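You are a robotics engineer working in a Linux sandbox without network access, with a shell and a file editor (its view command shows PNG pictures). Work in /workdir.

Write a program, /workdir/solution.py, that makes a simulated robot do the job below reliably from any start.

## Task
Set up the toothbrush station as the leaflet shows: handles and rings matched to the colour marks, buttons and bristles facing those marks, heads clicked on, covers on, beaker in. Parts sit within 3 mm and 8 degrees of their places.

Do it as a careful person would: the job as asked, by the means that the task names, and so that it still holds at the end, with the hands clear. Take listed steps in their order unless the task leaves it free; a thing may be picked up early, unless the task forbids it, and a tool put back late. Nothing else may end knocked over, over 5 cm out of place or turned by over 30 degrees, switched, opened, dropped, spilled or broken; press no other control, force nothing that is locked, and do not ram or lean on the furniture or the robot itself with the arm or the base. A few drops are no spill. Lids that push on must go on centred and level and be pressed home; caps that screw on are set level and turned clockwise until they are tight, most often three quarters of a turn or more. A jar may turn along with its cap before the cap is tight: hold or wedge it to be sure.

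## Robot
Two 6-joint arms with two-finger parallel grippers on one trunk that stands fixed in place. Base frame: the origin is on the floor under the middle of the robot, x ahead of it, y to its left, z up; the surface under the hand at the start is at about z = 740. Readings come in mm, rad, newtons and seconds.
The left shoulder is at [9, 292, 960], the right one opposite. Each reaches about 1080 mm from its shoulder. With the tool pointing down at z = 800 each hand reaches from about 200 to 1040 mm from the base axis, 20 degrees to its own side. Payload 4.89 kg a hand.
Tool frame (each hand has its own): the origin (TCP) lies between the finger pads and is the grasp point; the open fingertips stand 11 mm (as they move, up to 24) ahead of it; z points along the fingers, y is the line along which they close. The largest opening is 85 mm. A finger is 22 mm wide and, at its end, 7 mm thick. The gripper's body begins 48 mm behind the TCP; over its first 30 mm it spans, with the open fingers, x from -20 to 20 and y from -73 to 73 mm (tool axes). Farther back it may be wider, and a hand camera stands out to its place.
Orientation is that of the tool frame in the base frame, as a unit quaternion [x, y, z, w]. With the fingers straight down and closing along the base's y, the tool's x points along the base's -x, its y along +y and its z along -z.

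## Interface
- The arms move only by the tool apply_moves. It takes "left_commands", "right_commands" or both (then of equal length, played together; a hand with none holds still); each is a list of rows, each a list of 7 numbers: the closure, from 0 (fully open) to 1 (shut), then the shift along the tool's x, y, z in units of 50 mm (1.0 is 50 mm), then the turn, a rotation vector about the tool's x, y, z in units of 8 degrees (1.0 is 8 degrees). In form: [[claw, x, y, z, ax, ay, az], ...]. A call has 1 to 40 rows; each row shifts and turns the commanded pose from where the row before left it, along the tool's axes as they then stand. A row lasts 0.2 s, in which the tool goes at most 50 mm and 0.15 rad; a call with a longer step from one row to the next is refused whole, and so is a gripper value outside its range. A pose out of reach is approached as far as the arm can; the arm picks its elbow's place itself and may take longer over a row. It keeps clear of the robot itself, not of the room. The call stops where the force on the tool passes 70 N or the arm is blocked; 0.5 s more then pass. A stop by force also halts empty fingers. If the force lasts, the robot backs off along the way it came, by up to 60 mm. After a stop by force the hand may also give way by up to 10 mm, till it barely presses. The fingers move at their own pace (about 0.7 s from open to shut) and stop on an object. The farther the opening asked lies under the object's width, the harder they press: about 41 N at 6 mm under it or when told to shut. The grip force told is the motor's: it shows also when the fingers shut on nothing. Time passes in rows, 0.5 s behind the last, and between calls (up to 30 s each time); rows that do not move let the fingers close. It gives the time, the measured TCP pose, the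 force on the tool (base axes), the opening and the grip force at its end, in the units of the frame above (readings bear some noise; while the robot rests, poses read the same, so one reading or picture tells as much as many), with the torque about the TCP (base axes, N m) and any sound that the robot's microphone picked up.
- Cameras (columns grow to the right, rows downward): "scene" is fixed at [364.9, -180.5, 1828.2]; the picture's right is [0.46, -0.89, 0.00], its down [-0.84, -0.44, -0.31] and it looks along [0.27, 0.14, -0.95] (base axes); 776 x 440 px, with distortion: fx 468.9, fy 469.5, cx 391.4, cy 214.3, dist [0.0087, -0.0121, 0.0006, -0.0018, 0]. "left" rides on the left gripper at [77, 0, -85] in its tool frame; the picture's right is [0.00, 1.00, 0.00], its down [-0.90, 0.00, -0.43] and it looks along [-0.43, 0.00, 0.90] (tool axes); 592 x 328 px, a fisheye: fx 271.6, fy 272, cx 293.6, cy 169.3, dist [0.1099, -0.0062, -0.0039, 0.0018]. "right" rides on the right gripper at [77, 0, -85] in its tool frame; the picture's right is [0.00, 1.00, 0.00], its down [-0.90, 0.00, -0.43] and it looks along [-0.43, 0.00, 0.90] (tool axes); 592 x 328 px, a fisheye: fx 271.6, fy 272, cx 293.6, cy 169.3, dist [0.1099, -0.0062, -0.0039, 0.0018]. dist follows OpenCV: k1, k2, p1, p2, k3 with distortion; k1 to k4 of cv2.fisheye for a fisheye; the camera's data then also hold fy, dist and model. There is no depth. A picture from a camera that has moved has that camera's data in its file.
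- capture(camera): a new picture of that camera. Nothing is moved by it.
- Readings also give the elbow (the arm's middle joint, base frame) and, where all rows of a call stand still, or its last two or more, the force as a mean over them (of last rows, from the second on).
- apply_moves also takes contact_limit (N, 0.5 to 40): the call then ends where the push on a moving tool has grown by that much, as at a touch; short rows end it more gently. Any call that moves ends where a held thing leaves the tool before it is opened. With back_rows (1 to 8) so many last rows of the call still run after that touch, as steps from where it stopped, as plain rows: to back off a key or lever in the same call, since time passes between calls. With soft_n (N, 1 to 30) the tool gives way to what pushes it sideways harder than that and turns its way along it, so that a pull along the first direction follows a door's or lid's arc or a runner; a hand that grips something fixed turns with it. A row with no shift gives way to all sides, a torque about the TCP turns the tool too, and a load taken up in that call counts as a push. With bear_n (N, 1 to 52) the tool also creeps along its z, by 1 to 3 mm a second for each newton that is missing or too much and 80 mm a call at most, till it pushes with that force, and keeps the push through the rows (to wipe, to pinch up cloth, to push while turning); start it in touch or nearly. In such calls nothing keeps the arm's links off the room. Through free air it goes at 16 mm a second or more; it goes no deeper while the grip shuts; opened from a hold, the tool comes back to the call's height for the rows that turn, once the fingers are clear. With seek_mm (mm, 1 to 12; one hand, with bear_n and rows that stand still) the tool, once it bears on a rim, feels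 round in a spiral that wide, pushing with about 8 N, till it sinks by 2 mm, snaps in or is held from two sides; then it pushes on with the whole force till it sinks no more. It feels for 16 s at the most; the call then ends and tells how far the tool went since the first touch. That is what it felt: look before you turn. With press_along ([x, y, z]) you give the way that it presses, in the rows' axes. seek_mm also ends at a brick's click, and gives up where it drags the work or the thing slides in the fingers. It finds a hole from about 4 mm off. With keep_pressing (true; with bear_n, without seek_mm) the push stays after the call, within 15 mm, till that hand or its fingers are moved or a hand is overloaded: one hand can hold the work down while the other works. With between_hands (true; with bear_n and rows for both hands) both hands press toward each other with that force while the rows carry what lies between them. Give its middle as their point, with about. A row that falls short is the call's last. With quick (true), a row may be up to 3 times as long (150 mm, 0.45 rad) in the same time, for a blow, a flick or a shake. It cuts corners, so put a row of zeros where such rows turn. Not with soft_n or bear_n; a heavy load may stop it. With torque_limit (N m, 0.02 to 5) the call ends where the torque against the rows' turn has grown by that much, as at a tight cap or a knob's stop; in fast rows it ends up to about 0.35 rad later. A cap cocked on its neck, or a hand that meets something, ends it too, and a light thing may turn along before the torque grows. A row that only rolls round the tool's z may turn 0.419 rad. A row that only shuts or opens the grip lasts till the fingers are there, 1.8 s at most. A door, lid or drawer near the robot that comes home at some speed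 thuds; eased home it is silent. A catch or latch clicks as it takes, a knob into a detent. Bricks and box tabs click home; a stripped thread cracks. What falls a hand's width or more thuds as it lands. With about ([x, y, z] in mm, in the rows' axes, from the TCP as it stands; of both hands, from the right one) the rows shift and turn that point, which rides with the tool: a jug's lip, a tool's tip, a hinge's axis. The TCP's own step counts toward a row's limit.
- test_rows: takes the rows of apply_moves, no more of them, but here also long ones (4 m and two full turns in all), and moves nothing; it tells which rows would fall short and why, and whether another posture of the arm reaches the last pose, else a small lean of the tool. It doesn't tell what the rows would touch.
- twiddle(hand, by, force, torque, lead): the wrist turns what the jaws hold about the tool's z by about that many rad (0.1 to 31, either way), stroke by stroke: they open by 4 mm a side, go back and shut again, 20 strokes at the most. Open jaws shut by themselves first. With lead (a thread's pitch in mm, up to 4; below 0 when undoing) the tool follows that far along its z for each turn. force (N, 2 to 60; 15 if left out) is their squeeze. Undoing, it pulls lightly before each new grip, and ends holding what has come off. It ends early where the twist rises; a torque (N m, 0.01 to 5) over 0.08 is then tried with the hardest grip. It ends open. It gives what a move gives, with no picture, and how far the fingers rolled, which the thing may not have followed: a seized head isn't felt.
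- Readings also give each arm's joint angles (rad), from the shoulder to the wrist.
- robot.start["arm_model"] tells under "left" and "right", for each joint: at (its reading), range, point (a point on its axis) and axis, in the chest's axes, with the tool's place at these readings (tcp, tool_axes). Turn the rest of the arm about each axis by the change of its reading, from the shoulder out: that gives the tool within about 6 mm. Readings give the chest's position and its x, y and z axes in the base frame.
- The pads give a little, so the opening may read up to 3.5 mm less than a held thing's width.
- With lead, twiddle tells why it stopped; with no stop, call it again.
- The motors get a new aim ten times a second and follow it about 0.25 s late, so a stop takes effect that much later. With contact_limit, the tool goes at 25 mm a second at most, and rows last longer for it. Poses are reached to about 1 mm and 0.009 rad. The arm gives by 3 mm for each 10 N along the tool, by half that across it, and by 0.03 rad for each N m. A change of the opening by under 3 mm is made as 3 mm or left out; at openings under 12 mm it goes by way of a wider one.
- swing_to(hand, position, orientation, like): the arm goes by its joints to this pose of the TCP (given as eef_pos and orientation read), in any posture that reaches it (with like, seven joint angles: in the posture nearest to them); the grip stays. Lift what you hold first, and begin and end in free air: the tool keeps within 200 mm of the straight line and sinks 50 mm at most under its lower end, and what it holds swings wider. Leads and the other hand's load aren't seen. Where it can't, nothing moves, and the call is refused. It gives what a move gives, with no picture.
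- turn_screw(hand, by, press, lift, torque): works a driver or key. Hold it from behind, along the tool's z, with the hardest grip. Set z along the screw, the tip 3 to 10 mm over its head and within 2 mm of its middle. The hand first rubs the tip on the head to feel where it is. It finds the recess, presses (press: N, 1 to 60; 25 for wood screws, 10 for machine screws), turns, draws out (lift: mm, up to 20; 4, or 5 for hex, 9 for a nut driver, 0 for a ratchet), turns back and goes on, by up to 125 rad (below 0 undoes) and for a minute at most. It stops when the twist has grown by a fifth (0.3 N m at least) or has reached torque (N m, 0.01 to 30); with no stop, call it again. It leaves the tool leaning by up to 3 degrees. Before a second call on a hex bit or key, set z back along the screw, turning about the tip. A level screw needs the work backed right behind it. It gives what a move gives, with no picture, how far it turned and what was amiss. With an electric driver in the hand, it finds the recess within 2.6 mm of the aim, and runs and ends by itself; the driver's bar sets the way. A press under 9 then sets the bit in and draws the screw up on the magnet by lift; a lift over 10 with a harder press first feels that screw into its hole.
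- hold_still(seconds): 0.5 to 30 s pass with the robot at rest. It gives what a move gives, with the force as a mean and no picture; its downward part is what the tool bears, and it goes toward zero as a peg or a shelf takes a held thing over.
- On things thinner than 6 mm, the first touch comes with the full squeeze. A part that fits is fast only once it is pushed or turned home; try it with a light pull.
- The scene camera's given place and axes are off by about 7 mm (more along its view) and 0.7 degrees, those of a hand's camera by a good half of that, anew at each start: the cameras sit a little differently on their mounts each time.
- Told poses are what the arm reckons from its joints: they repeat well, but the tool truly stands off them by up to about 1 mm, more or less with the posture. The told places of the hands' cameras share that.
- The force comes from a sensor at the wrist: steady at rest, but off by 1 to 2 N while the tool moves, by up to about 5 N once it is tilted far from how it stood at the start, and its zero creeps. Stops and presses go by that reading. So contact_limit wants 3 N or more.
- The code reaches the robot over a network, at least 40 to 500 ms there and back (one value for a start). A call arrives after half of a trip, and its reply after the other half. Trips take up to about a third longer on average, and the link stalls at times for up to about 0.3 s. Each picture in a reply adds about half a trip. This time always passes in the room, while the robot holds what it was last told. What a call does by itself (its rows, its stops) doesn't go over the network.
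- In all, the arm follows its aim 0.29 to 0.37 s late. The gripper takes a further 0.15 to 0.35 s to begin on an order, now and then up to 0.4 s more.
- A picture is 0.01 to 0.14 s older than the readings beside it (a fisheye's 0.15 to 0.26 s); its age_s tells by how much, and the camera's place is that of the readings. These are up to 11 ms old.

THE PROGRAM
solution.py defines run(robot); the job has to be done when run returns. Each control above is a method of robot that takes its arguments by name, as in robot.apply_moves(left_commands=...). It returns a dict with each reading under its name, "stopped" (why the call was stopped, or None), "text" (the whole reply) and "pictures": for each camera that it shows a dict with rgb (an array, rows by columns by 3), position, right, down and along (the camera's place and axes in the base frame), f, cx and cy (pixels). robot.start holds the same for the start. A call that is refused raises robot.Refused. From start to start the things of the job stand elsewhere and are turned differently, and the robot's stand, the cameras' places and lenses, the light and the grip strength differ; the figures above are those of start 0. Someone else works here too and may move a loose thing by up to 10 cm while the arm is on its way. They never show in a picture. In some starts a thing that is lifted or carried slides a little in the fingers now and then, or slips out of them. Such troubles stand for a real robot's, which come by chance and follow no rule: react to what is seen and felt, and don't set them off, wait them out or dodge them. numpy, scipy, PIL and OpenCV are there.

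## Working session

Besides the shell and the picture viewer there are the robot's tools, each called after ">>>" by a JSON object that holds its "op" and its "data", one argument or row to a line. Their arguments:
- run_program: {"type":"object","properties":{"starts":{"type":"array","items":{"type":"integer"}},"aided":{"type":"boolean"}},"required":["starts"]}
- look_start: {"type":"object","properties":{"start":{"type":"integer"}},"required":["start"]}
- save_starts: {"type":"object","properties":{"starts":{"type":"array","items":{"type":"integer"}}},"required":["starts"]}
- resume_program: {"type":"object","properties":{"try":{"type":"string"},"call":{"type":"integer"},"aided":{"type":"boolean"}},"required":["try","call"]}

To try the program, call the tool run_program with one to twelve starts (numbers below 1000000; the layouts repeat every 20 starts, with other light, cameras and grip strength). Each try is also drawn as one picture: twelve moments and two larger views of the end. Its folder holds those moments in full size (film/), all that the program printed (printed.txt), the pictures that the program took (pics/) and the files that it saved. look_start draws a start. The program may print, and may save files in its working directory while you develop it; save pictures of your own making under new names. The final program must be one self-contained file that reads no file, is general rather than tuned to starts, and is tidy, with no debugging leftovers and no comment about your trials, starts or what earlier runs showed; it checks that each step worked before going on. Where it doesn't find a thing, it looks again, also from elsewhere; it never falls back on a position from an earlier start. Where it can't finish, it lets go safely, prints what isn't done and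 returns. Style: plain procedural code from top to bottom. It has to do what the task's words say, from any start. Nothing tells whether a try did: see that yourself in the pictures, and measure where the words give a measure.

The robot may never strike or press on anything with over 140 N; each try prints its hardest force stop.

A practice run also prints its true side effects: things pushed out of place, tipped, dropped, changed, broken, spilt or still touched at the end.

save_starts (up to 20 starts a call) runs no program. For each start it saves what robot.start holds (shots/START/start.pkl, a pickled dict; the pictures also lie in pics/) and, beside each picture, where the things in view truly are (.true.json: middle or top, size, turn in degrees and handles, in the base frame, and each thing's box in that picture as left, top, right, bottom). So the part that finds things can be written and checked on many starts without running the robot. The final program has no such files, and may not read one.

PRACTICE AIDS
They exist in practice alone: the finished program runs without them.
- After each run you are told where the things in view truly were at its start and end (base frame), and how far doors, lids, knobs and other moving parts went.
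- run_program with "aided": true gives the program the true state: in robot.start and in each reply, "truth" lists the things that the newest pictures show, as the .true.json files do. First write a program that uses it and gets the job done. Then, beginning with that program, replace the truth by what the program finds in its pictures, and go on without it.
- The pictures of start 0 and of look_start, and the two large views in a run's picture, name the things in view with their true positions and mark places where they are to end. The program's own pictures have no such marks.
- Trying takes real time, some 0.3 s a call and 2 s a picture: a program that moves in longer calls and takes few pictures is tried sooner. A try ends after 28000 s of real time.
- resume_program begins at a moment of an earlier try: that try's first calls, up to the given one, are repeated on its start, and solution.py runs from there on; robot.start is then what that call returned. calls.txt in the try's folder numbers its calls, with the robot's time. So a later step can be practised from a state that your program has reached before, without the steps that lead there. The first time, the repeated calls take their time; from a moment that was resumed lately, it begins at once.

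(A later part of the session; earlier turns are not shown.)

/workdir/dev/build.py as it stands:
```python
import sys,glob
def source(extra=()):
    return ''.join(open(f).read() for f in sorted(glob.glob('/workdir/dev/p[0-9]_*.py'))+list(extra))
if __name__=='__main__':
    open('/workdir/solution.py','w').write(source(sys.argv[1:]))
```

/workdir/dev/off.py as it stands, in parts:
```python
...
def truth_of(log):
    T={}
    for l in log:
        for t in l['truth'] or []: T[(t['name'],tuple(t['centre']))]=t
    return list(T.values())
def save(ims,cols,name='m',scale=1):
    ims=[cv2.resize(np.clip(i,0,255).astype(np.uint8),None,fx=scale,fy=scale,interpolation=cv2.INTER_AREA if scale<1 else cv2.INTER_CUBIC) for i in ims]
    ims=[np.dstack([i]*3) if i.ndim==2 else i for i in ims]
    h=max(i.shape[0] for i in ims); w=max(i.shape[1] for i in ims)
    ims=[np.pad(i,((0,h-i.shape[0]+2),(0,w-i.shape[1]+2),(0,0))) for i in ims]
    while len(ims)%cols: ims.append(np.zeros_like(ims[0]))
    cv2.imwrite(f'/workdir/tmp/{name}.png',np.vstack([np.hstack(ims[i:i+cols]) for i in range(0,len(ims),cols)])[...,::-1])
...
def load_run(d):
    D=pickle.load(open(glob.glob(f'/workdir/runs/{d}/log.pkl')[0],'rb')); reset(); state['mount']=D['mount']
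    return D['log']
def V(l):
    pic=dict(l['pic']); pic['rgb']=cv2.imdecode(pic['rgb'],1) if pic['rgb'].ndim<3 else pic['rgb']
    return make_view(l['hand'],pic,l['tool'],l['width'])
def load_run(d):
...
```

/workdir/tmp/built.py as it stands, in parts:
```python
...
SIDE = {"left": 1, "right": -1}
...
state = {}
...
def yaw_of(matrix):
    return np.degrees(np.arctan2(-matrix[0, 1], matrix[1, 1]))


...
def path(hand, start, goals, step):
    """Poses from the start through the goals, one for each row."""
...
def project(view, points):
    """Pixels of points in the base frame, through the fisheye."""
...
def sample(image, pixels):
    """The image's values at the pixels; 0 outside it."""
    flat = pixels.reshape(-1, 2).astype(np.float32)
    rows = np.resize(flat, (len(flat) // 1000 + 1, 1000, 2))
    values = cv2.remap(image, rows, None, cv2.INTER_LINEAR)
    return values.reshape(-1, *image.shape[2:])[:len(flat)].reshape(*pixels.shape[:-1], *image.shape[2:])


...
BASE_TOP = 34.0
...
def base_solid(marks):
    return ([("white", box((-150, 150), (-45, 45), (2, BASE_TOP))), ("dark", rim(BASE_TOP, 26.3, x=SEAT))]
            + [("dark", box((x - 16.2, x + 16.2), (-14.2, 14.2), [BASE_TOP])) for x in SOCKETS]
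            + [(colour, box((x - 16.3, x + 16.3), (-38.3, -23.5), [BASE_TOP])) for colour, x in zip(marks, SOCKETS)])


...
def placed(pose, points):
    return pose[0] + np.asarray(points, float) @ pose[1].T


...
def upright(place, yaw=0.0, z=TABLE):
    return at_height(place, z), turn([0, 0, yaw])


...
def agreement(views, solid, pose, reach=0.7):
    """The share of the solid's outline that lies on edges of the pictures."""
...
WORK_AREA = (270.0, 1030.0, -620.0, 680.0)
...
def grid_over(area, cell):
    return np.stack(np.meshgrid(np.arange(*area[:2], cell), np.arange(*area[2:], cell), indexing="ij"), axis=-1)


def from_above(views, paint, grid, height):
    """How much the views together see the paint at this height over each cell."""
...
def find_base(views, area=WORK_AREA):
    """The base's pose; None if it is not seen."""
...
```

```bash
cd /workdir && cat dev/p7_*.py dev/dbg1.py dev/t_drop.py dev/off.py
```

```text
# ---------------------------------------------------------------- picking up and holding

def let_go(robot, part, plan):
    set_fingers(robot, plan["hand"], open_width(part["kind"], plan["width"]))
    state["held"] = None


def over_top(part):
    """How far the tool has to rise from its grip until the fingertips are over the part's top."""
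    return length_of(part["solid"]) - GRIPS[part["kind"]][0] + 24


def pick_up(robot, part, plan, views):
    """Goes down to a standing part, looking at it on the way, and grips it. Returns its pose in the tool frame."""
    hand, kind, solid = plan["hand"], part["kind"], shaded(part["solid"])
    close_views = []
    let_go(robot, part, plan)
    for lift in (over_top(part) + 55, over_top(part) + 10, 0):
        place, axes = tool_on(part["pose"], kind, plan["yaw"], plan["pitch"])
        if not close_views:
            stopped = travel(robot, hand, place + UP * lift, axes)
        else:
            above = at_height(place, tool_pose(hand)[0][2]), axes
            stopped = move(robot, hand, above, (place + UP * lift, axes), step=5.0, contact_limit=4)
        close_views.append(look(robot, hand))
        pose = with_fine_yaw(views, close_views, part, part["pose"])
        if stopped or agreement(close_views[-1:], solid, pose, 1.0) < 0.25:
            return None
        part["pose"] = pose
    place, axes = tool_on(part["pose"], kind, plan["yaw"], plan["pitch"])
    shift, twist = relative(tool_pose(hand), (place, axes))
    if np.linalg.norm(shift[:2]) > 1.3 or np.linalg.norm(turn_of(twist)) > 2:
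        move(robot, hand, (place, axes), step=2.0, contact_limit=4)
    if abs(set_fingers(robot, hand, plan["width"] - GRIPS[kind][2]) - plan["width"]) > 2.2:
        let_go(robot, part, plan)
        return None
    view = look(robot, hand)
    place, axes = relative(view["tool"], part["pose"])
    pose = fit([view], solid, joined(view["tool"], (place * [1, 0, 1], axes)), (0.3, 0.3, 0, 0, 0, 0), (1.2, 0.7))
    part.update(pose=None, slot=None)
    state.update(held=part, snapped=False)
    return relative(view["tool"], pose)


def is_holding(hand):
    return state["reading"][hand + "_gripper_width"] > state["opening"][hand] + 1.3


def measure_held(view, part, held):
    """The pose of the held part in the tool frame: as it was, unless the view shows that it slid or swung."""
    tool, solid = view["tool"], shaded(part["solid"])
    pads = placed(tool, UP * 12), pointing_down(yaw_of(tool[1]))
    known = joined(tool, held)
    best, to_beat = known, agreement([view], solid, known, 0.6) * 1.15 + 0.05
    for slide, swing in [(slide, 0) for slide in (0, -5, 5, 10, 15, 20, 26)] + [(0, swing) for swing in (-12, -5, 5, 12)]:
        start = nudged(known, pads, np.array([0, 0, slide, 0, swing, 0.0]))
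        pose = fit([view], solid, start, (0, 0.2, 4, 0, 2, 0), (3, 1.5, 0.7), pads)
        share = agreement([view], solid, pose, 0.6)
        if share > to_beat:
            best, to_beat = pose, share
    return relative(tool, best)


# ---------------------------------------------------------------- putting in place

# For each kind, in the leaflet's order: how high its foot ends over the handle's foot (the beaker's: over the table).
LIFTS = {"handle": 0.0, "ring": 118.0, "head": 127.0, "cover": 118.0, "beaker": 22.0}
# For each fit: the heights over its place from which and to which a part is lowered, the heights between which
# it stops once the fit guides it, and the step by which it feels for the fit.
FITS = {"handle": (24, -1.5, -5, 13, 1.2), "ring": (35, -1.5, -5, 5.5, 1.6), "head": (26, 6, 8, 18.5, 1.2),
        "cover": (83, 55, 50, 60, 1.2), "cover over ring": (12.5, -1.5, -5, 5, 0.9), "beaker": (16, -1.5, -5, 7.5, 1.6)}
SEARCH = np.array([(0, 0), (1, 0), (-1, 0), (0, 1), (0, -1), (2, 0), (-2, 0), (1, 1), (-1, -1), (1, -1), (-1, 1), (0, 0)], float)


def stack_of(slot):
    return [thing for thing in state["things"] if thing["slot"] == slot]


def place_for(kind, slot):
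    """The pose in which a part is to end, by the base alone."""
    spot = (SEAT, 0, LIFTS[kind]) if kind == "beaker" else (SOCKETS[slot], 0, 14 + LIFTS[kind])
    return joined(state["base"]["pose"], (np.array(spot), np.eye(3)))


def measure_goal(views, kind, slot):
    """The pose in which a part is to end, from close views of the handle that takes it, which may lean in its socket."""
    goal = place_for(kind, slot)
    if kind in ("handle", "beaker") or not views:
        return goal
    solid = [(paint, points + UP * LIFTS[thing["kind"]]) for thing in stack_of(slot) for paint, points in shaded(thing["solid"])]
    solid[0] = solid[0][0], np.maximum(solid[0][1], [-99, -99, 30])
    foot = fit(views, solid, place_for("handle", slot), (0.2, 0.2, 0, 1, 1, 0), (2.5, 1.2, 0.6))
    return at_height(placed(foot, UP * (145 if kind == "head" else 127)), goal[0][2]), goal[1]


def tool_for(goal, held, lift, shift=(0.0, 0.0)):
    """The tool pose that holds the part so high over the goal, shifted along and across the fingers."""
    place, axes = joined(goal, inverse(held))
    across = unit(axes[:, 1] * [1, 1, 0])
    return place + UP * lift + np.cross(UP, across) * shift[0] + across * shift[1], axes


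def height_over(goal, hand, held):
    return placed(tool_pose(hand), held[0])[2] - goal[0][2]


def bring_over(robot, part, plan, slot, held):
    """Carries the part to just over its place. Returns that place, if it was found, and the part's pose in the hand."""
    hand, kind, base = plan["hand"], part["kind"], state["base"]
    spin = turn([0, 0, plan["last yaw"] - plan["yaw"]])
    views = []
    rise(robot, hand, tool_pose(hand)[0][2] + 30, step=8.0, rest=0)
    for _ in range(9):
        if not is_holding(hand):
            break
        goal = measure_goal(views[1:], kind, slot)
        goal = goal[0], goal[1] @ spin
        if len(views) == 3:
            return goal, held
        if views:
            move(robot, hand, tool_for(goal, held, ENTRY[kind] + (30 if len(views) == 1 else 7)), step=5.0, contact_limit=5)
        else:
            place, axes = tool_for(goal, held, 0)
            travel(robot, hand, at_height(place, TRAVEL_HEIGHT), axes, hanging=held[0][2])
        if is_holding(hand):
            view = look(robot, hand)
            held, before = measure_held(view, part, held), base["pose"]
            views.append(without(view, part["solid"], joined(view["tool"], held)))
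            if not follow_fixture(base, views[-2:]) or np.linalg.norm(base["pose"][0] - before[0]) > 6:
                views = []
    return None, held


def feel_down(robot, part, hand, goal, held, fit_name):
    """Lowers the part gently, a little further aside each time it meets a rim. Tells whether the fit now guides it."""
    start, aim, lowest, highest, step = FITS[fit_name]
    for shift in SEARCH * step:
        move(robot, hand, tool_for(goal, held, start, shift), step=3.0, contact_limit=5)
        move(robot, hand, tool_for(goal, held, aim, shift), step=1.5, contact_limit=4)
        if is_holding(hand):
            held = measure_held(look(robot, hand), part, held)
        height = height_over(goal, hand, held)
        if lowest < height < highest or state["snapped"]:
            return True, held
        if not is_holding(hand):
            break
        rise(robot, hand, tool_pose(hand)[0][2] + max(3, start - height), step=5.0)
    return False, held


def lower_into_place(robot, part, hand, goal, held):
    """Tells whether the part could be lowered into its fit. A cover has to pass the bristles first, and then the ring."""
    if part["kind"] != "cover":
        return feel_down(robot, part, hand, goal, held, part["kind"])
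    bristles = goal[0] - 1.5 * state["base"]["pose"][1][:, 1], goal[1]
    guided, held = feel_down(robot, part, hand, bristles, held, "cover")
    if guided:
        move(robot, hand, tool_for(goal, held, 40), step=3.0, contact_limit=5, rest=0)
        _, held = feel_down(robot, part, hand, goal, held, "cover over ring")
    return guided, held


def press(robot, hand, force):
    """Presses straight down, unless the head has snapped home already; tells whether it has."""
    if not state["snapped"]:
        play(robot, hand, [[closure(hand), 0, 0, 0, 0, 0, 0]] * 10, bear_n=force, press_along=(-UP @ tool_pose(hand)[1]).tolist())
    return state["snapped"]


def click_home(robot, part, plan, goal):
    """Pushes a head down its shaft until it snaps: by its stem, and if that is not enough, with the fingertips on its top."""
    hand = plan["hand"]
    if press(robot, hand, 28) or press(robot, hand, 35):
        return
    let_go(robot, part, plan)
    axes = pointing_down(yaw_of(tool_pose(hand)[1]))
    top = goal[0] + UP * (length_of(HEAD) + finger_reach(0))
    rise(robot, hand, top[2] + 25, step=10.0)
    set_fingers(robot, hand, 0)
    move(robot, hand, (top + UP * 25, axes))
    if move(robot, hand, (top + UP * 2, axes), step=2.0, contact_limit=4) and not press(robot, hand, 42):
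        press(robot, hand, 52)
    rise(robot, hand, top[2] + 20, step=10.0)


def true_up(robot, part, hand, goal, held):
    """Turns a gripped part, which is home, to face its mark. A head turns its handle along, so they share the error."""
    place, axes = joined(tool_pose(hand), held)
    twist = wrap(yaw_of(goal[1]) - yaw_of(axes)) * (0.5 if part["kind"] == "head" else 1.0)
    move(robot, hand, tool_for((place, turn([0, 0, twist]) @ axes), held, 0))


def inspect(robot, part, hand, goal):
    """Backs off from a part that was let go at the goal, looking at it. Returns its pose; None if it is not there."""
    close_views = [look(robot, hand)]
    for lift in (10, 55):
        rise(robot, hand, max(tool_pose(hand)[0][2] + 10, goal[0][2] + length_of(part["solid"]) + 24 + lift), step=15.0)
        close_views.insert(0, look(robot, hand))
    far_views = look_around(robot, hand, goal[0] + UP * length_of(part["solid"]) / 2, (-55, 55))
    views, solid = far_views + close_views, shaded(part["solid"])
    poses = [fit(views, solid, (goal[0] + UP * lift, goal[1]), (1, 1, 3, 0, 0, 0), (3, 1.5, 0.7)) for lift in (0, 4.5, 9, 15, 21)]
    pose = max(poses, key=lambda pose: agreement(views, solid, pose, 1.0))
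    if agreement(views, solid, pose, 1.2) < 0.2:
        return None
    pose = with_fine_yaw(far_views, close_views, part, pose)
    if part["kind"] == "handle" and button_seen(views, part["colour"], pose) < -0.25:
        return pose[0], pose[1] @ turn([0, 0, 180])
    return pose


def free_spot(near):
    """A place on the table with room around it."""
    grid = grid_over((440.0, 760.0, -420.0, 480.0), CELL)
    room = ndimage.distance_transform_edt(heights_over(grid) < 3) * CELL
    merit = np.minimum(room, 95) - 0.1 * np.linalg.norm(grid - near[:2], axis=-1)
    return grid.reshape(-1, 2)[merit.argmax()]


def put_down(robot, part, plan, held):
    """Stands the held part on a free place of the table."""
    hand = plan["hand"]
    if is_holding(hand):
        spot = at_height(free_spot(tool_pose(hand)[0]), TABLE)
        goal = upright(spot, posture(hand, spot, FINGERS_DOWN)[0] - yaw_of(inverse(held)[1]))
        travel(robot, hand, *tool_for(goal, held, 45), hanging=held[0][2])
    if is_holding(hand):
        held = measure_held(look(robot, hand), part, held)
        move(robot, hand, tool_for(goal, held, 30), tool_for(goal, held, -6), step=2.0, contact_limit=3)
        part["pose"] = goal
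    let_go(robot, part, plan)


def install(robot, part, slot, hand):
    """Brings a part to its place, or sets it right there, and notes how it stands then."""
    kind = part["kind"]
    views = check_up_on(robot, hand, part)
    goal = place_for(kind, slot)
    plan = views and plan_move(part, goal, stack_of(slot), [hand])
    held = plan and pick_up(robot, part, plan, views)
    if not held:
        return
    was_home = part["home"]
    if was_home:
        true_up(robot, part, hand, goal, held)
    else:
        goal, held = bring_over(robot, part, plan, slot, held)
        guided, held = lower_into_place(robot, part, hand, goal, held) if goal else (False, held)
        if not guided:
            put_down(robot, part, plan, held)
            return
        if kind == "head":
            click_home(robot, part, plan, goal)
    let_go(robot, part, plan)
    part["pose"] = inspect(robot, part, hand, goal)
    if part["pose"]:
        shift, axes = relative(goal, part["pose"])
        twist = abs(yaw_of(axes)) if kind in GRIP_YAWS else 0.0
        part["slot"] = slot
        part["home"] = (was_home or state["snapped"]) if kind == "head" else np.linalg.norm(shift) < 3.5 and twist < 30
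        part["done"] = part["home"] and twist < (8 if was_home else 5)


# ---------------------------------------------------------------- the job

def open_slots(kind):
    slots = [len(SOCKETS)] if kind == "beaker" else range(len(SOCKETS))
    return [slot for slot in slots if not any(thing["kind"] == kind and thing["done"] for thing in stack_of(slot))]


def next_job(kind):
    """Of the parts of this kind and the places open for them: a part, its slot and the hand for it."""
    jobs = []
    for slot in open_slots(kind):
        parts = [thing for thing in stack_of(slot) if thing["kind"] == kind] or [
            thing for thing in stack_of(None) if thing["kind"] == kind and thing["pose"]
            and (thing["colour"] is None or thing["colour"] == state["marks"][slot])]
        plans = [(plan_move(part, place_for(kind, slot), stack_of(slot)), part, slot) for part in parts]
        plans = [(plan["merit"] - 10 * part["tries"], plan, part, slot) for plan, part, slot in plans if plan]
        if plans:
            jobs.append(max(plans, key=lambda job: job[0]))
    if not jobs:
        return None
    _, plan, part, slot = (max if kind in ("handle", "ring") else min)(jobs, key=lambda job: job[0])
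    return part, slot, plan["hand"]


def do_step(robot, kind):
    """Puts all the parts of one kind in place; tells whether that worked."""
    surveys = 0
    for _ in range(16):
        job = next_job(kind)
        if job:
            install(robot, *job)
        elif open_slots(kind) and surveys < 4:
            look_again(robot, surveys)
            surveys += 1
        else:
            break
    return not open_slots(kind)


def run(robot):
    start_up(robot)
    if survey(robot):
        for kind in LIFTS:
            if not do_step(robot, kind):
                break
    for hand in SIDE:
        park(robot, hand)
    for kind in LIFTS:
        if open_slots(kind):
            print(f"Not done: {len(open_slots(kind))} {kind}(s) not in place.")


# ---- dev logging (not part of the final program)
import pickle, time, traceback
LOG=[]; CALLS=[]; _f=open('out.txt','w'); CTX={'tag':'','truth':[],'calls':0}
np.set_printoptions(precision=1,suppress=True,linewidth=200)
def P(*a):
    _f.write(' '.join(('%.2f'%x if isinstance(x,(float,np.floating)) else str(x)) for x in a)+'\n'); _f.flush()
def nm(p): return p['kind']+(' '+p['colour'] if p['colour'] else '')
def vs_truth(part,pose,truth=None,axes=np.eye(3)):
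    if not pose: return 'None'
    k=part['kind']; c=placed(pose,[0,-0.9 if k=='head' else 0,{'handle':74.5,'ring':4.5,'head':35,'cover':42,'beaker':41,'base':17}.get(k,0)])
    L=[t for t in (truth or CTX['truth'] or []) if ' '+k in t['name'] and (not part['colour'] or part['colour'] in t['name'])]
    if not L: return ''
    t=min(L,key=lambda t:np.linalg.norm(t['centre']-c)); d=c-t['centre']
    if np.linalg.norm(d)>30 and k=='head': return ''
    return 'err%s'%(d@axes)+(' yaw%+.0f'%wrap(yaw_of(pose[1])-t['yaw']) if k in('handle','head','base') else '')+(' truetilt%d'%t['tilt'] if t['tilt']>1 else '')
class Spy:
    def __init__(s,r): s.r=r; s.start=r.start; s.Refused=r.Refused
    def capture(s,**k):
        c=s.r.capture(**k); CTX['calls']+=1; CTX['truth']=c.get('truth'); h=k['camera']
        pic=dict(c['pictures'][h]); pic['rgb']=cv2.imencode('.png',pic['rgb'])[1]
        LOG.append(dict(hand=h,tag=CTX['tag'],tool=tool_pose(h),pic=pic,truth=c.get('truth'),width=state['reading'][h+'_gripper_width'],call=CTX['calls'],t=state['reading']['clock'],F=state['reading'][h+'_ft_force'],M=state['reading'][h+'_moment'])); return c
    def apply_moves(s,**k):
        r=s.r.apply_moves(**k); CTX['calls']+=1; h='left' if 'left_commands' in k else 'right'
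        CALLS.append((CTX['calls'],CTX['tag'],h,{q:v for q,v in k.items() if 'commands' not in q},{q:r.get(q) for q in ('clock','stopped','heard',h+'_eef_pos',h+'_orientation',h+'_ft_force',h+'_moment',h+'_gripper_width',h+'_gripper_force')}))
        if (r['stopped'] and 'as much as was asked' not in r['stopped']) or (r.get('heard') and CTX['tag']!='press'): P('      !! call',CTX['calls'],'t',r['clock'],CTX['tag'],np.array(r[h+'_eef_pos']),'F',np.array(r[h+'_ft_force']),'w',r[h+'_gripper_width'],(r['stopped'] or '')[:110],r.get('heard',''))
        return r
def spy(name,after=None,before=None):
    if name not in globals(): return
    f=globals()[name]
    def g(*a,**k):
        old=CTX['tag']; CTX['tag']=name if name not in('measure_held','measure_goal','measure_placed') else old
        if before: before(*a,**k)
        r=f(*a,**k)
        if after: after(r,*a,**k)
        CTX['tag']=old; return r
    globals()[name]=g
def _held(r,view,part,held):
    LOG[-1].update(held=r,before=held,part=nm(part))
    tv=vs_truth(part,joined(view['tool'],r),None,view['tool'][1]); import re
    if abs(r[0]-held[0]).max()>1e-6 or any(abs(float(x))>2 for x in re.findall(r'-?\d+\.\d*',tv)): P('    held #%d'%(len(LOG)-1),r[0],'moved',(r[0]-held[0]),turn_of(r[1]@held[1].T),'ag',agreement([view],shaded(part['solid']),joined(view['tool'],r),.5),vs_truth(part,joined(view['tool'],r),None,view['tool'][1]),'tilt %.0f'%tilt_of(view['tool'][1]@r[1]),'w',view['opening'])
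def _survey(r,robot):
    P('survey',r,'mount',state['mount']); TT=[t for l in LOG for t in l['truth'] or []]
    if TT: P('  ','; '.join(nm(t)+' '+vs_truth(t,t['pose'],TT) for t in state['things']))
    else: P('  missing',[nm(t) for t in state['things'] if not t['pose']])
def _inst(robot,part,slot,hand):
    P('== install',nm(part),'slot',slot,'call',CTX['calls'],'t',state['reading']['clock'],part['pose'][0],hand)
spy('survey',_survey)
spy('look_again',lambda r,robot,n:P('== look_again #%d'%(len(LOG)-1),'call',CTX['calls'],'missing',[nm(t) for t in state['things'] if not t['pose']]))
spy('install',lambda r,robot,part,*a:P('   ->',bool(part['done']),'home',bool(part['home'])),_inst)
spy('check_up_on',lambda r,robot,hand,part:P('  check #%d'%(len(LOG)-1),len(r),r and vs_truth(part,part['pose']),'ag',r and agreement(r,part['solid'],part['pose'],1.2),'button %.1f'%button_seen(r,part['colour'],part['pose']) if r and part['kind']=='handle' else ''))
def _pick(r,robot,part,plan,*a):
    if r: LOG[-1].update(held=r,before=r,part=nm(part))
    P('  pick #%d'%(len(LOG)-1),r and r[0],'w',state['reading'][plan['hand']+'_gripper_width'],state['reading'][plan['hand']+'_gripper_force'],r and vs_truth(part,joined(tool_pose(plan['hand']),r)),[plan[k] for k in('yaw','last yaw','pitch')],'clear',plan['clearance'])
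spy('pick_up',_pick)
spy('measure_held',_held)
spy('bring_over',lambda r,robot,part,plan,slot,held:P('    goal',r[0] and relative(place_for(part['kind'],slot),r[0])[0],'base',vs_truth(state['base'],state['base']['pose'])))
spy('feel_down',lambda r,robot,part,hand,goal,held,nme:P('  lowered #%d'%(len(LOG)-1),r[0],height_over(goal,hand,r[1]),'pecks',len(LOG)-CTX['n0']),lambda *a:CTX.update(n0=len(LOG)))
spy('press',lambda r,robot,hand,force:P('  press',force,r,'F',state['reading'][hand+'_ft_force'][2],'z',tool_pose(hand)[0][2]))
spy('click_home')
spy('true_up',lambda r,*a:P('  true_up'))
spy('put_down',lambda r,robot,part,*a:P('  put_down',part['pose'] and part['pose'][0]))
spy('inspect',lambda r,robot,part,hand,goal:(LOG[-1].update(goal=goal,placed=r,name=nm(part)),P('  placed #%d'%(len(LOG)-1),r and relative(goal,r)[0],r and 'twist %.1f'%yaw_of(relative(goal,r)[1]),r and vs_truth(part,r))))
_run=run
def run(robot):
    t0=time.time()
    try: _run(Spy(robot))
    except Exception: P(traceback.format_exc())
    P('end t',state['reading']['clock'],'calls',CTX['calls'],'real',time.time()-t0,'cpu',time.process_time())
    pickle.dump(dict(log=LOG,calls=CALLS,mount=state['mount']),open('log.pkl','wb'))


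def _run(robot):
    rng=np.random.default_rng(int(abs(robot.start['left_eef_pos'][0]*10)))
    start_up(robot); survey(robot)
    parts=[t for t in state['things'] if t['kind'] in LIFTS and t['pose']]
    order=[p for k,n in (('head',4),('cover',4),('ring',4),('beaker',1),('handle',2)) for p in [q for q in parts if q['kind']==k][:n]]
    for part in order:
        kind=part['kind']; slot=4 if kind=='beaker' else int(rng.integers(4)); goal=place_for(kind,slot)
        if not part['pose']: continue
        plan=plan_move(part,goal,[])
        if not plan: continue
        hand=plan['hand']; views=look_around(robot,hand,middle_of(part),(-30,30))
        if not follow(part,views): continue
        held=pick_up(robot,part,plan,views)
        if not held: continue
        here=tool_pose(hand); there=tool_for(goal,held,0)
        poses=path(hand,here,[(here[0]+UP*30,here[1])],8.0)+path(hand,(here[0]+UP*30,here[1]),[(at_height(here[0],TRAVEL_HEIGHT),here[1]),(at_height(there[0],TRAVEL_HEIGHT),there[1])],35.0)
        n=int(rng.integers(6,min(len(poses),20)))
        place,axes=here; rows=[]
        for i,(p,a) in enumerate(poses[:n+3]):
            sw=turn_of(axes.T@a); sw*=min(1,8.4/(np.linalg.norm(sw)+1e-9))
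            rows.append([closure(hand) if i<n-2 else 1-open_width(kind,plan['width'])/85,*(axes.T@(p-place)/50).tolist(),*(sw/8).tolist()]); place,axes=p,axes@turn(sw)
        state['opening'][hand]=open_width(kind,plan['width']); play(robot,hand,rows); state['held']=None
        P('DROP',nm(part),'from',here[0],'at',poses[n][0])
        look_around(robot,hand,at_height(poses[n][0],TABLE),(0,))
    CTX['tag']='after'
    for n in (0,1): survey_views(robot,n)
    for hand in SIDE: park(robot,hand)
# offline helpers
import sys,glob,pickle,json,time
sys.path.insert(0,'/workdir/dev')
import build
exec(compile(build.source(),'/workdir/tmp/built.py','exec')); open('/workdir/tmp/built.py','w').write(build.source())
np.set_printoptions(precision=2,suppress=True,linewidth=200)
def reset():
    class R: start=pickle.load(open('/workdir/shots/0/start.pkl','rb'))
    start_up(R)
reset()
def survey_log(s): return pickle.load(open(sorted(glob.glob(f'/workdir/runs/0[01][089]_start{s}/log.pkl'))[0],'rb'))
def view_of(l): return make_view(l['hand'],l['pic'],l['tool'],l['width'])
def truth_of(log):
    T={}
    for l in log:
        for t in l['truth'] or []: T[(t['name'],tuple(t['centre']))]=t
    return list(T.values())
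def save(ims,cols,name='m',scale=1):
    ims=[cv2.resize(np.clip(i,0,255).astype(np.uint8),None,fx=scale,fy=scale,interpolation=cv2.INTER_AREA if scale<1 else cv2.INTER_CUBIC) for i in ims]
    ims=[np.dstack([i]*3) if i.ndim==2 else i for i in ims]
    h=max(i.shape[0] for i in ims); w=max(i.shape[1] for i in ims)
    ims=[np.pad(i,((0,h-i.shape[0]+2),(0,w-i.shape[1]+2),(0,0))) for i in ims]
    while len(ims)%cols: ims.append(np.zeros_like(ims[0]))
    cv2.imwrite(f'/workdir/tmp/{name}.png',np.vstack([np.hstack(ims[i:i+cols]) for i in range(0,len(ims),cols)])[...,::-1])
def draw(v,solid,pose,crop=None,sc=4,reach=.7,im=None):
    E=find_edges(v,solid,pose,reach); uv=project(v,placed(pose,E[0]))
    c=project(v,placed(pose,np.vstack([p for _,p in solid]))); c=((c.min(0)+c.max(0))/2).astype(int)
    x0,y0=(c-crop if crop else (0,0)); w,h=(2*crop,2*crop) if crop else (592,328)
    M=np.array([[sc,0,-x0*sc],[0,sc,-y0*sc]],float)
    im=cv2.warpAffine(np.clip(v['rgb'],0,255).astype(np.uint8),M,(int(w*sc),int(h*sc)),flags=cv2.INTER_CUBIC)
    for p,q,wt in zip(uv,E[1],E[3]):
        cv2.circle(im,tuple(((p-[x0,y0])*sc).round().astype(int).tolist()),0,(255,0,0),-1)
        if wt>.2: cv2.circle(im,tuple(((q-[x0,y0])*sc).round().astype(int).tolist()),0,(255,255,0),-1)
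    return im
def cal_views(s):
    reset(); state['mount']=dict(pickle.load(open('/workdir/dev/cal20.pkl','rb'))[s]); log=survey_log(s)
    return [view_of(l) for l in log],truth_of(log)
def kind_of(t):
    n=t['name']
    for k in ('handle','ring','head','cover','beaker'):
        if ' '+k in n: return k,(n.split()[0] if k in('handle','ring') else None)
    return 'base',None
def residuals(V,S,p,R=None,reach=1.0):
    R={} if R is None else R
    for v in V:
        E=find_edges(v,S,p,reach); e=-misses(v,p,E)*np.linalg.norm(placed(p,E[0])-v['place'],axis=1)/272
        zs=np.unique(np.vstack([q for _,q in S])[:,2].round(1)); zs=zs if len(zs)<12 else zs[(zs<50)]
        for q,ee,w in zip(E[0],e,E[3]):
            k=np.argmin(abs(zs-q[2])); key=(float(zs[k]),'rim') if abs(zs[k]-q[2])<.06 else (float(q[2]//15*15+7.5),'side')
            R.setdefault(key+(int(np.hypot(*q[:2])/4),) if key[1]=='rim' and len(S)>1 and S[0][0]!='any' and abs(q[2]-8.5)<1 else key,[]).append((ee,w))
    return R
def show_res(R): print('   '+'; '.join(f'{k} n{len(a)} w{a[:,1].mean():.2f} {np.median(a[a[:,1]>.3,0]):+.2f}' for k in sorted(R) for a in [np.array(R[k])] if (a[:,1]>.3).sum()>8).replace("'",""))
def load_run(d):
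    D=pickle.load(open(glob.glob(f'/workdir/runs/{d}/log.pkl')[0],'rb')); reset(); state['mount']=D['mount']
    return D['log']
def V(l):
    pic=dict(l['pic']); pic['rgb']=cv2.imdecode(pic['rgb'],1) if pic['rgb'].ndim<3 else pic['rgb']
    return make_view(l['hand'],pic,l['tool'],l['width'])
def load_run(d):
    import os
    D=pickle.load(open(f'/workdir/runs/{d}/log.pkl','rb')); reset(); L=D['log']; state['mount']=D['mount']; load_run.calls=D.get('calls')
    if int(d[:3])<=18:
        f=f'/workdir/runs/{d}/mount.pkl'
        if not os.path.exists(f):
            state['mount']={h:np.zeros(6) for h in SIDE}; Vs=[V(l) for l in L[:22]]
            tb=[t for t in truth_of(L[:22]) if 'base' in t['name']][0]; p=upright(tb['centre'],tb['yaw'])
            state['base']=dict(pose=p,solid=base_solid(read_marks(Vs,p)))
            for h in SIDE: measure_mount(h,[v for v in Vs if v['hand']==h])
            pickle.dump(state['mount'],open(f,'wb'))
        state['mount']=pickle.load(open(f,'rb'))
    return L
```

```bash
cd /workdir && for r in 022_start15 022_start19 022_start33; do echo == $r; grep -n -B4 -A8 "pick #[0-9]* None" runs/$r/out.txt | cut -c1-220; done; echo; cat runs/023_start42/out.txt | cut -c1-200 | tail -20; tail -5 runs/023_start41/out.txt | cut -c1-200; cat tmp/crop2.py tmp/track.py tmp/ds.py
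```

```text
== 022_start15
29-  placed #85 [-0.5 -0.6  0.1] twist -0.7 err[-0.3 -0.   0.6] yaw+0
30-   -> True home True
31-== install ring orange slot 1 call 194 t 397.10 [625.9  52.9 740. ] right
32-  check #88 3 err[ 1.9 -0.8  0.5] ag 0.61 
33:  pick #90 None w 32.90 0.10 None [0, 180, 0] clear 23.65
34-   -> False home False
35-== install ring purple slot 2 call 206 t 427.60 [792.6 282.7 740. ] left
36-  check #93 3 err[-0.5 -0.6  0.5] ag 0.60 
37-  pick #97 [-0.2 -0.  26.7] w 22.30 22.80 err[ 0.4 -0.3  0.5] [0, 180, 0] clear 18.87
38-    goal [-1.1  0.4  0. ] base err[-0.9  0.1  0. ] yaw-0
39-  lowered #101 True -0.10 pecks 1
40-  placed #106 [ 0.6 -0.5 -0.2] twist 0.0 err[ 0.8 -0.2  0.3]
41-   -> True home True
== 022_start19
37-  placed #101 [ 0.1 -0.2  0.2] twist 0.0 err[ 1.1 -0.5  0.7]
38-   -> True home True
39-== install ring orange slot 1 call 229 t 421.60 [621.8 542.2 740. ] left
40-  check #104 3 err[ 0.7 -0.5  0.5] ag 0.61 
41:  pick #106 None w 33.30 0.00 None [0, 0, 0] clear 29.99
42-   -> False home False
43-== install ring purple slot 2 call 240 t 445.20 [844.9 404.2 740. ] left
44-  check #109 3 err[-0.7 -0.8  0.5] ag 0.55 
45-  pick #113 [-0.1 -0.  26.5] w 22.40 19.30 err[ 0.2 -0.1  0.5] [0, 0, 0] clear 25.06
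46-    goal [-0.7 -0.3  0. ] base err[0.6 0.2 0. ] yaw-0
47-  lowered #117 True -0.20 pecks 1
48-  placed #122 [0.2 0.3 0.3] twist 0.0 err[0.2 0.3 0.8]
49-   -> True home True
== 022_start33
29-  placed #85 [-0.  -0.4 -0.3] twist -0.3 err[-0.5 -0.2  0.2] yaw-0
30-   -> True home True
31-== install ring green slot 0 call 195 t 426.10 [552.3  55.5 740. ] left
32-  check #88 3 err[-1.  -0.8  0.5] ag 0.64 
33:  pick #90 None w 32.80 0.00 None [0, 0, 0] clear 30.62
34-   -> False home False
35-== install ring orange slot 1 call 206 t 452.00 [843.5  93.6 740. ] left
36-  check #93 3 err[-0.3 -0.6  0.5] ag 0.67 
37-  pick #97 [-0.9  0.1 26.8] w 22.00 16.70 err[0.4 0.3 0.5] [0, 0, 0] clear 31.42
38-    goal [0.5 0.3 0. ] base err[0.  0.1 0. ] yaw+0
39-  lowered #101 True 0.00 pecks 1
40-  placed #106 [-0.1  0.5  0.3] twist -0.0 err[ 0.7 -0.3  0.8]
41-   -> True home True

survey True mount {'left': array([-2.2, -2.4, -9.4,  0.4,  0. ,  0.2]), 'right': array([ 4.7, -8.7, -7.2, -1.2, -1.1, -0.2])}
   base err[ -2.4 320.8   0. ] yaw+179; rack ; handle green None; handle orange err[-10.8 -11.8   0.5] yaw-13; handle purple None; handle pink err[-1.9 -4.8  0.5] yaw+7; ring green None; ring orange N
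  pick #24 None w 27.60 0.10 None [np.float64(337.5), np.float64(337.5), 30] clear 6.63
  pick #28 None w 27.90 0.10 None [np.float64(337.5), np.float64(337.5), 10] clear 7.36
  pick #31 None w 27.90 0.10 None [np.float64(22.5), np.float64(22.5), 0] clear 8.90
  pick #34 None w 27.90 0.00 None [np.float64(22.5), np.float64(22.5), 0] clear 8.90
  pick #37 None w 38.40 0.00 None [0, 0, 0] clear 13.97
  pick #40 None w 37.60 0.00 None [180, 180, 0] clear 24.99
end t 344.50 calls 152 real 336.86 cpu 30.57
      !! call 255 t 556.80  [ 543.2  287.8 1065.2] F [-1.3  1.1  0.3] w 38.00  thud
DROP handle green from [481.7 422.5 860.1] at [ 522.1  332.3 1065. ]
  pick #113 [  0.3  -0.6 118.9] w 26.80 42.00  [180, 180, 0] clear 31.90
DROP handle orange from [538.2 474.  858.9] at [538.2 474.  977. ]
end t 692.20 calls 328 real 627.62 cpu 39.32
# crop2.py run:idx ... : crops round the fingers, raw and with the outlines (red: held, green: before)
exec(open('/workdir/dev/off.py').read())
ims=[];ims2=[];cur=None
for a in sys.argv[1:]:
    r,i=a.split(':')
    if r!=cur: L=load_run(r); cur=r
    l=L[int(i)]; v=V(l); im=255*(v['rgb']/255)**.7
    im=cv2.resize(im[130:328,243:343],None,fx=2.6,fy=2.6,interpolation=cv2.INTER_CUBIC); raw=im.copy()
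    if 'held' in l:
        k=l['part'].split(); S=solid_of(k[0],k[-1])
        for key,col in (('before',(0,255,0)),('held',(255,0,0))):
          for _,_,px,_ in silhouette(v,S,joined(v['tool'],l[key])):
            for p in px[::2]: cv2.circle(im,tuple(((p-[243,130]+.5)*2.6-.5).round().astype(int).tolist()),0,col,-1)
    cv2.putText(raw,a[4:],(3,14),0,.5,(255,255,0)); ims.append(raw); ims2.append(im)
save(ims+ims2,len(ims))
# track.py run name-substring: print truth changes over time
import pickle,sys,numpy as np
D=pickle.load(open(f'/workdir/runs/{sys.argv[1]}/log.pkl','rb')); seen=[]
lo,hi=(int(sys.argv[3]),int(sys.argv[4])) if len(sys.argv)>3 else (0,10**6)
for i,l in enumerate(D['log']):
    for t in l['truth'] or []:
        if sys.argv[2] in t['name']:
            c=np.array(t['centre'])
            if not any(np.linalg.norm(c-s)<4 for s in seen):
                seen.append(c)
                if lo<=i<=hi and 'held' not in l: print(i,'call',l['call'],l['tag'],t['name'],t['centre'],'yaw',t['yaw'],'tilt',t['tilt'])
exec(open('/workdir/dev/off.py').read())
import os
RUNS=[os.path.basename(d) for d in sorted(glob.glob('/workdir/runs/01[89]_*'))]
def picks(kind,runs=RUNS):
    for r in runs:
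        L=load_run(r)
        for i,l in enumerate(L):
            if l.get('part','').startswith(kind) and l['tag']=='pick_up':
                p=joined(l['tool'],l['before'])
                T=[t for j in range(i-6,i) for t in L[j]['truth'] or [] if ' '+kind in t['name'] and np.linalg.norm(t['centre'][:2]-p[0][:2])<8]
                yield r,L,i,upright(p[0],yaw_of(p[1]),748 if kind=='head' else 740),(T[0] if T else None),l['part'].split()[-1]
```

```bash
cd /workdir && cat > tmp/e1.py <<'E'
exec(open('/workdir/dev/off.py').read())
L=load_run('023_start42'); state['mount']={h:np.zeros(6) for h in SIDE}
Vs=[V(l) for l in L[:12]]
print([ (t['name'],t['centre'],t['yaw']) for t in truth_of(L[:12]) if 'base' in t['name']])
p=find_base(Vs); print(p[0],yaw_of(p[1]),agreement(Vs,base_solid([]),p,3))
grid=grid_over(WORK_AREA,2.0)
ims=[np.rot90(np.dstack([from_above(Vs,pt,grid,BASE_TOP)*255]*3),2) for pt in ('white','coloured','table')]
save([Vs[i]['rgb'] for i in (0,2,3,6,8,9)]+ims,3,scale=.75)
E
python3 tmp/e1.py; for r in 022_start15 022_start19 022_start33; do python3 tmp/track.py $r "ring" 60 130 | grep -v inspect| cut -c1-150; echo; done
```

```text
[('charging base', [638.0, 85.0, 757.0], -93.0)]
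[644.09 403.81 740.  ] 90.43423422281076 0.05197227296486654
90 call 206 pick_up orange ring [689.0, 117.0, 744.0] yaw -21.0 tilt 0

106 call 240 pick_up orange ring [570.0, 463.0, 744.0] yaw 92.0 tilt 0

90 call 206 pick_up green ring [596.0, 4.0, 744.0] yaw -28.0 tilt 0
```

View /workdir/tmp/m.png

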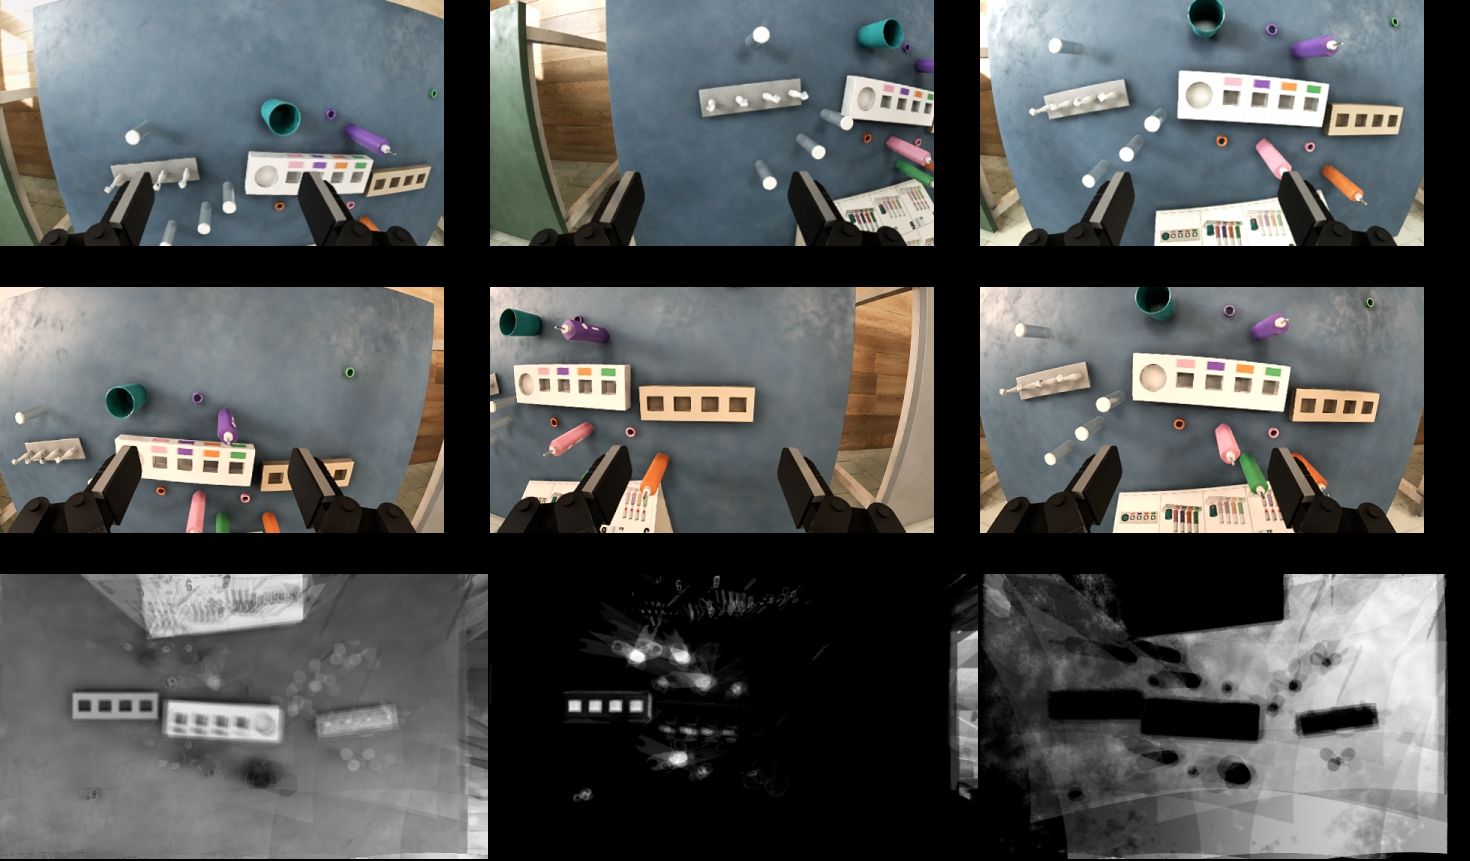

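```bash
cd /workdir
cat > tmp/e2.py <<'E'
exec(open('/workdir/dev/off.py').read())
import os
runs=[os.path.basename(d) for d in sorted(glob.glob('/workdir/runs/0[12][8923]_*')) if os.path.exists(d+'/log.pkl') and int(os.path.basename(d)[:3])>=18]
out={}
for r in runs:
    L=load_run(r); 
    Vs=[V(l) for l in L[:12]]
    T=truth_of(L[:22]); tb=[t for t in T if 'base' in t['name']][0]; bp=upright(tb['centre'],tb['yaw'])
    out[r]=([dict(l,truth=None) for l in L[:22]],T,state['mount'])
    s=r+' '
    for h in SIDE:
        tab=[];wh=[]
        for v in Vs:
            if v['hand']!=h: continue
            g=grid_over((350,850,-450,500),10.).reshape(-1,2); px=project(v,np.c_[g,np.full(len(g),740)]); ok=sample(v['free'],px)>.99
            tab.append(sample(v['rgb'],px)[ok])
            px=project(v,placed(bp,[(x,y,34) for x in range(-140,141,10) for y in (26,34)])); ok=sample(v['free'],px)>.99
            wh.append(sample(v['rgb'],px)[ok])
        t=np.median(np.vstack(tab),0); w=np.median(np.vstack(wh),0)
        s+='| %s tab %3.0f %.2f %.2f  white %3.0f %.2f %.2f '%(h[0],t[1],t[0]/t[1],t[2]/t[1],w[1],w[0]/w[1],w[2]/w[1])
    print(s)
pickle.dump(out,open('tmp/surveys.pkl','wb'))
E
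python3 tmp/e2.py
```

```text
018_start0 | l tab  90 0.78 1.25  white 232 0.97 1.03 | r tab  96 0.80 1.21  white 246 1.01 0.99 
018_start1 | l tab 107 0.90 1.12  white 233 1.04 0.97 | r tab 104 0.83 1.18  white 235 1.02 0.98 
018_start2 | l tab 110 0.81 1.17  white 246 0.99 0.98 | r tab  99 0.81 1.19  white 209 1.01 0.99 
018_start3 | l tab 105 0.77 1.25  white 236 0.97 1.02 | r tab 106 0.79 1.24  white 239 1.02 1.00 
018_start4 | l tab  91 0.89 1.11  white 224 1.07 0.95 | r tab  96 0.79 1.19  white 236 1.01 0.99 
018_start5 | l tab 107 0.79 1.20  white 241 0.97 1.03 | r tab 111 0.81 1.17  white 237 1.00 0.99 
019_start10 | l tab 111 0.83 1.13  white 244 1.00 0.96 | r tab 113 0.80 1.19  white 241 0.98 1.01 
019_start11 | l tab 128 0.84 1.17  white 245 1.02 0.98 | r tab 129 0.81 1.19  white 246 1.01 0.98 
019_start12 | l tab 109 0.81 1.18  white 247 1.00 0.99 | r tab 106 0.79 1.18  white 246 1.01 0.98 
019_start13 | l tab 112 0.85 1.07  white 228 1.01 0.95 | r tab 101 0.82 1.10  white 216 1.01 0.95 
019_start6 | l tab 120 0.82 1.16  white 247 0.98 0.98 | r tab 135 0.82 1.20  white 255 1.00 1.00 
019_start7 | l tab 159 0.90 1.05  white 252 1.00 0.96 | r tab 140 0.86 1.11  white 244 1.00 0.97 
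019_start8 | l tab  99 0.79 1.20  white 230 0.97 1.02 | r tab 100 0.81 1.15  white 231 1.02 0.97 
019_start9 | l tab 102 0.84 1.13  white 244 1.01 0.97 | r tab 101 0.79 1.17  white 246 1.02 0.97 
022_start14 | l tab 117 0.87 1.15  white 253 1.01 1.00 | r tab 107 0.83 1.11  white 229 1.03 0.96 
022_start15 | l tab 133 0.88 1.13  white 241 1.02 0.99 | r tab 142 0.83 1.15  white 254 1.00 1.00 
022_start16 | l tab  97 0.84 1.13  white 239 1.02 0.97 | r tab 106 0.78 1.21  white 251 0.97 1.01 
022_start17 | l tab 106 0.85 1.11  white 218 1.02 0.97 | r tab  97 0.87 1.13  white 204 1.06 0.95 
022_start18 | l tab 124 0.87 1.15  white 254 1.00 1.00 | r tab 112 0.79 1.22  white 249 0.97 1.02 
022_start19 | l tab 123 0.85 1.10  white 249 1.02 0.97 | r tab 117 0.80 1.19  white 239 1.01 1.01 
022_start26 | l tab 133 0.89 1.08  white 254 1.00 0.96 | r tab 122 0.85 1.11  white 253 1.00 0.97 
022_start33 | l tab 120 0.86 1.18  white 231 1.02 0.99 | r tab 109 0.82 1.17  white 222 1.00 0.97 
023_start40 | l tab 110 0.81 1.19  white 252 0.98 0.99 | r tab 111 0.84 1.18  white 252 1.01 0.98 
023_start41 | l tab 130 0.87 1.13  white 254 1.00 1.00 | r tab 123 0.87 1.14  white 254 1.00 0.98 
023_start42 | l tab 120 0.96 1.01  white 247 1.03 0.91 | r tab 110 0.85 1.10  white 221 1.03 0.95 
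023_start43 | l tab 130 0.85 1.13  white 239 1.01 0.98 | r tab 129 0.86 1.12  white 245 1.03 0.96 
023_start44 | l tab 109 0.84 1.17  white 255 1.00 1.00 | r tab  95 0.82 1.19  white 231 1.02 0.97 
```

>>> {"op": "save_starts", "data": {
  "starts": [1000,1001,1002,1003,1004,1005,1006,1007,1008,1009,1010,1011,1012,1013,1014,1015,1016,1017,1018,1019]
}}

```text
shots/1000: start.pkl, pics/000_scene.true.json, pics/000_right.true.json, pics/000_left.true.json
shots/1001: start.pkl, pics/000_scene.true.json, pics/000_right.true.json, pics/000_left.true.json
shots/1002: start.pkl, pics/000_scene.true.json, pics/000_right.true.json, pics/000_left.true.json
shots/1003: start.pkl, pics/000_scene.true.json, pics/000_right.true.json, pics/000_left.true.json
shots/1004: start.pkl, pics/000_scene.true.json, pics/000_right.true.json, pics/000_left.true.json
shots/1005: start.pkl, pics/000_scene.true.json, pics/000_right.true.json, pics/000_left.true.json
shots/1006: start.pkl, pics/000_scene.true.json, pics/000_right.true.json, pics/000_left.true.json
shots/1007: start.pkl, pics/000_scene.true.json, pics/000_right.true.json, pics/000_left.true.json
shots/1008: start.pkl, pics/000_scene.true.json, pics/000_right.true.json, pics/000_left.true.json
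shots/1009: start.pkl, pics/000_scene.true.json, pics/000_right.true.json, pics/000_left.true.json
shots/1010: start.pkl, pics/000_scene.true.json, pics/000_right.true.json, pics/000_left.true.json
shots/1011: start.pkl, pics/000_scene.true.json, pics/000_right.true.json, pics/000_left.true.json
shots/1012: start.pkl, pics/000_scene.true.json, pics/000_right.true.json, pics/000_left.true.json
shots/1013: start.pkl, pics/000_scene.true.json, pics/000_right.true.json, pics/000_left.true.json
shots/1014: start.pkl, pics/000_scene.true.json, pics/000_right.true.json, pics/000_left.true.json
shots/1015: start.pkl, pics/000_scene.true.json, pics/000_right.true.json, pics/000_left.true.json
shots/1016: start.pkl, pics/000_scene.true.json, pics/000_right.true.json, pics/000_left.true.json
shots/1017: start.pkl, pics/000_scene.true.json, pics/000_right.true.json, pics/000_left.true.json
shots/1018: start.pkl, pics/000_scene.true.json, pics/000_right.true.json, pics/000_left.true.json
shots/1019: start.pkl, pics/000_scene.true.json, pics/000_right.true.json, pics/000_left.true.json
```

```bash
cd /workdir && cat > tmp/e3.py <<'E'
exec(open('/workdir/dev/off.py').read())
ims=[]
for s in range(1000,1020):
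    S=pickle.load(open(f'shots/{s}/start.pkl','rb'))
    ims+=[S['pictures']['left']['rgb'],S['pictures']['right']['rgb']]
save(ims,8,scale=.33)
E
python3 tmp/e3.py
```

```text
(no output)
```

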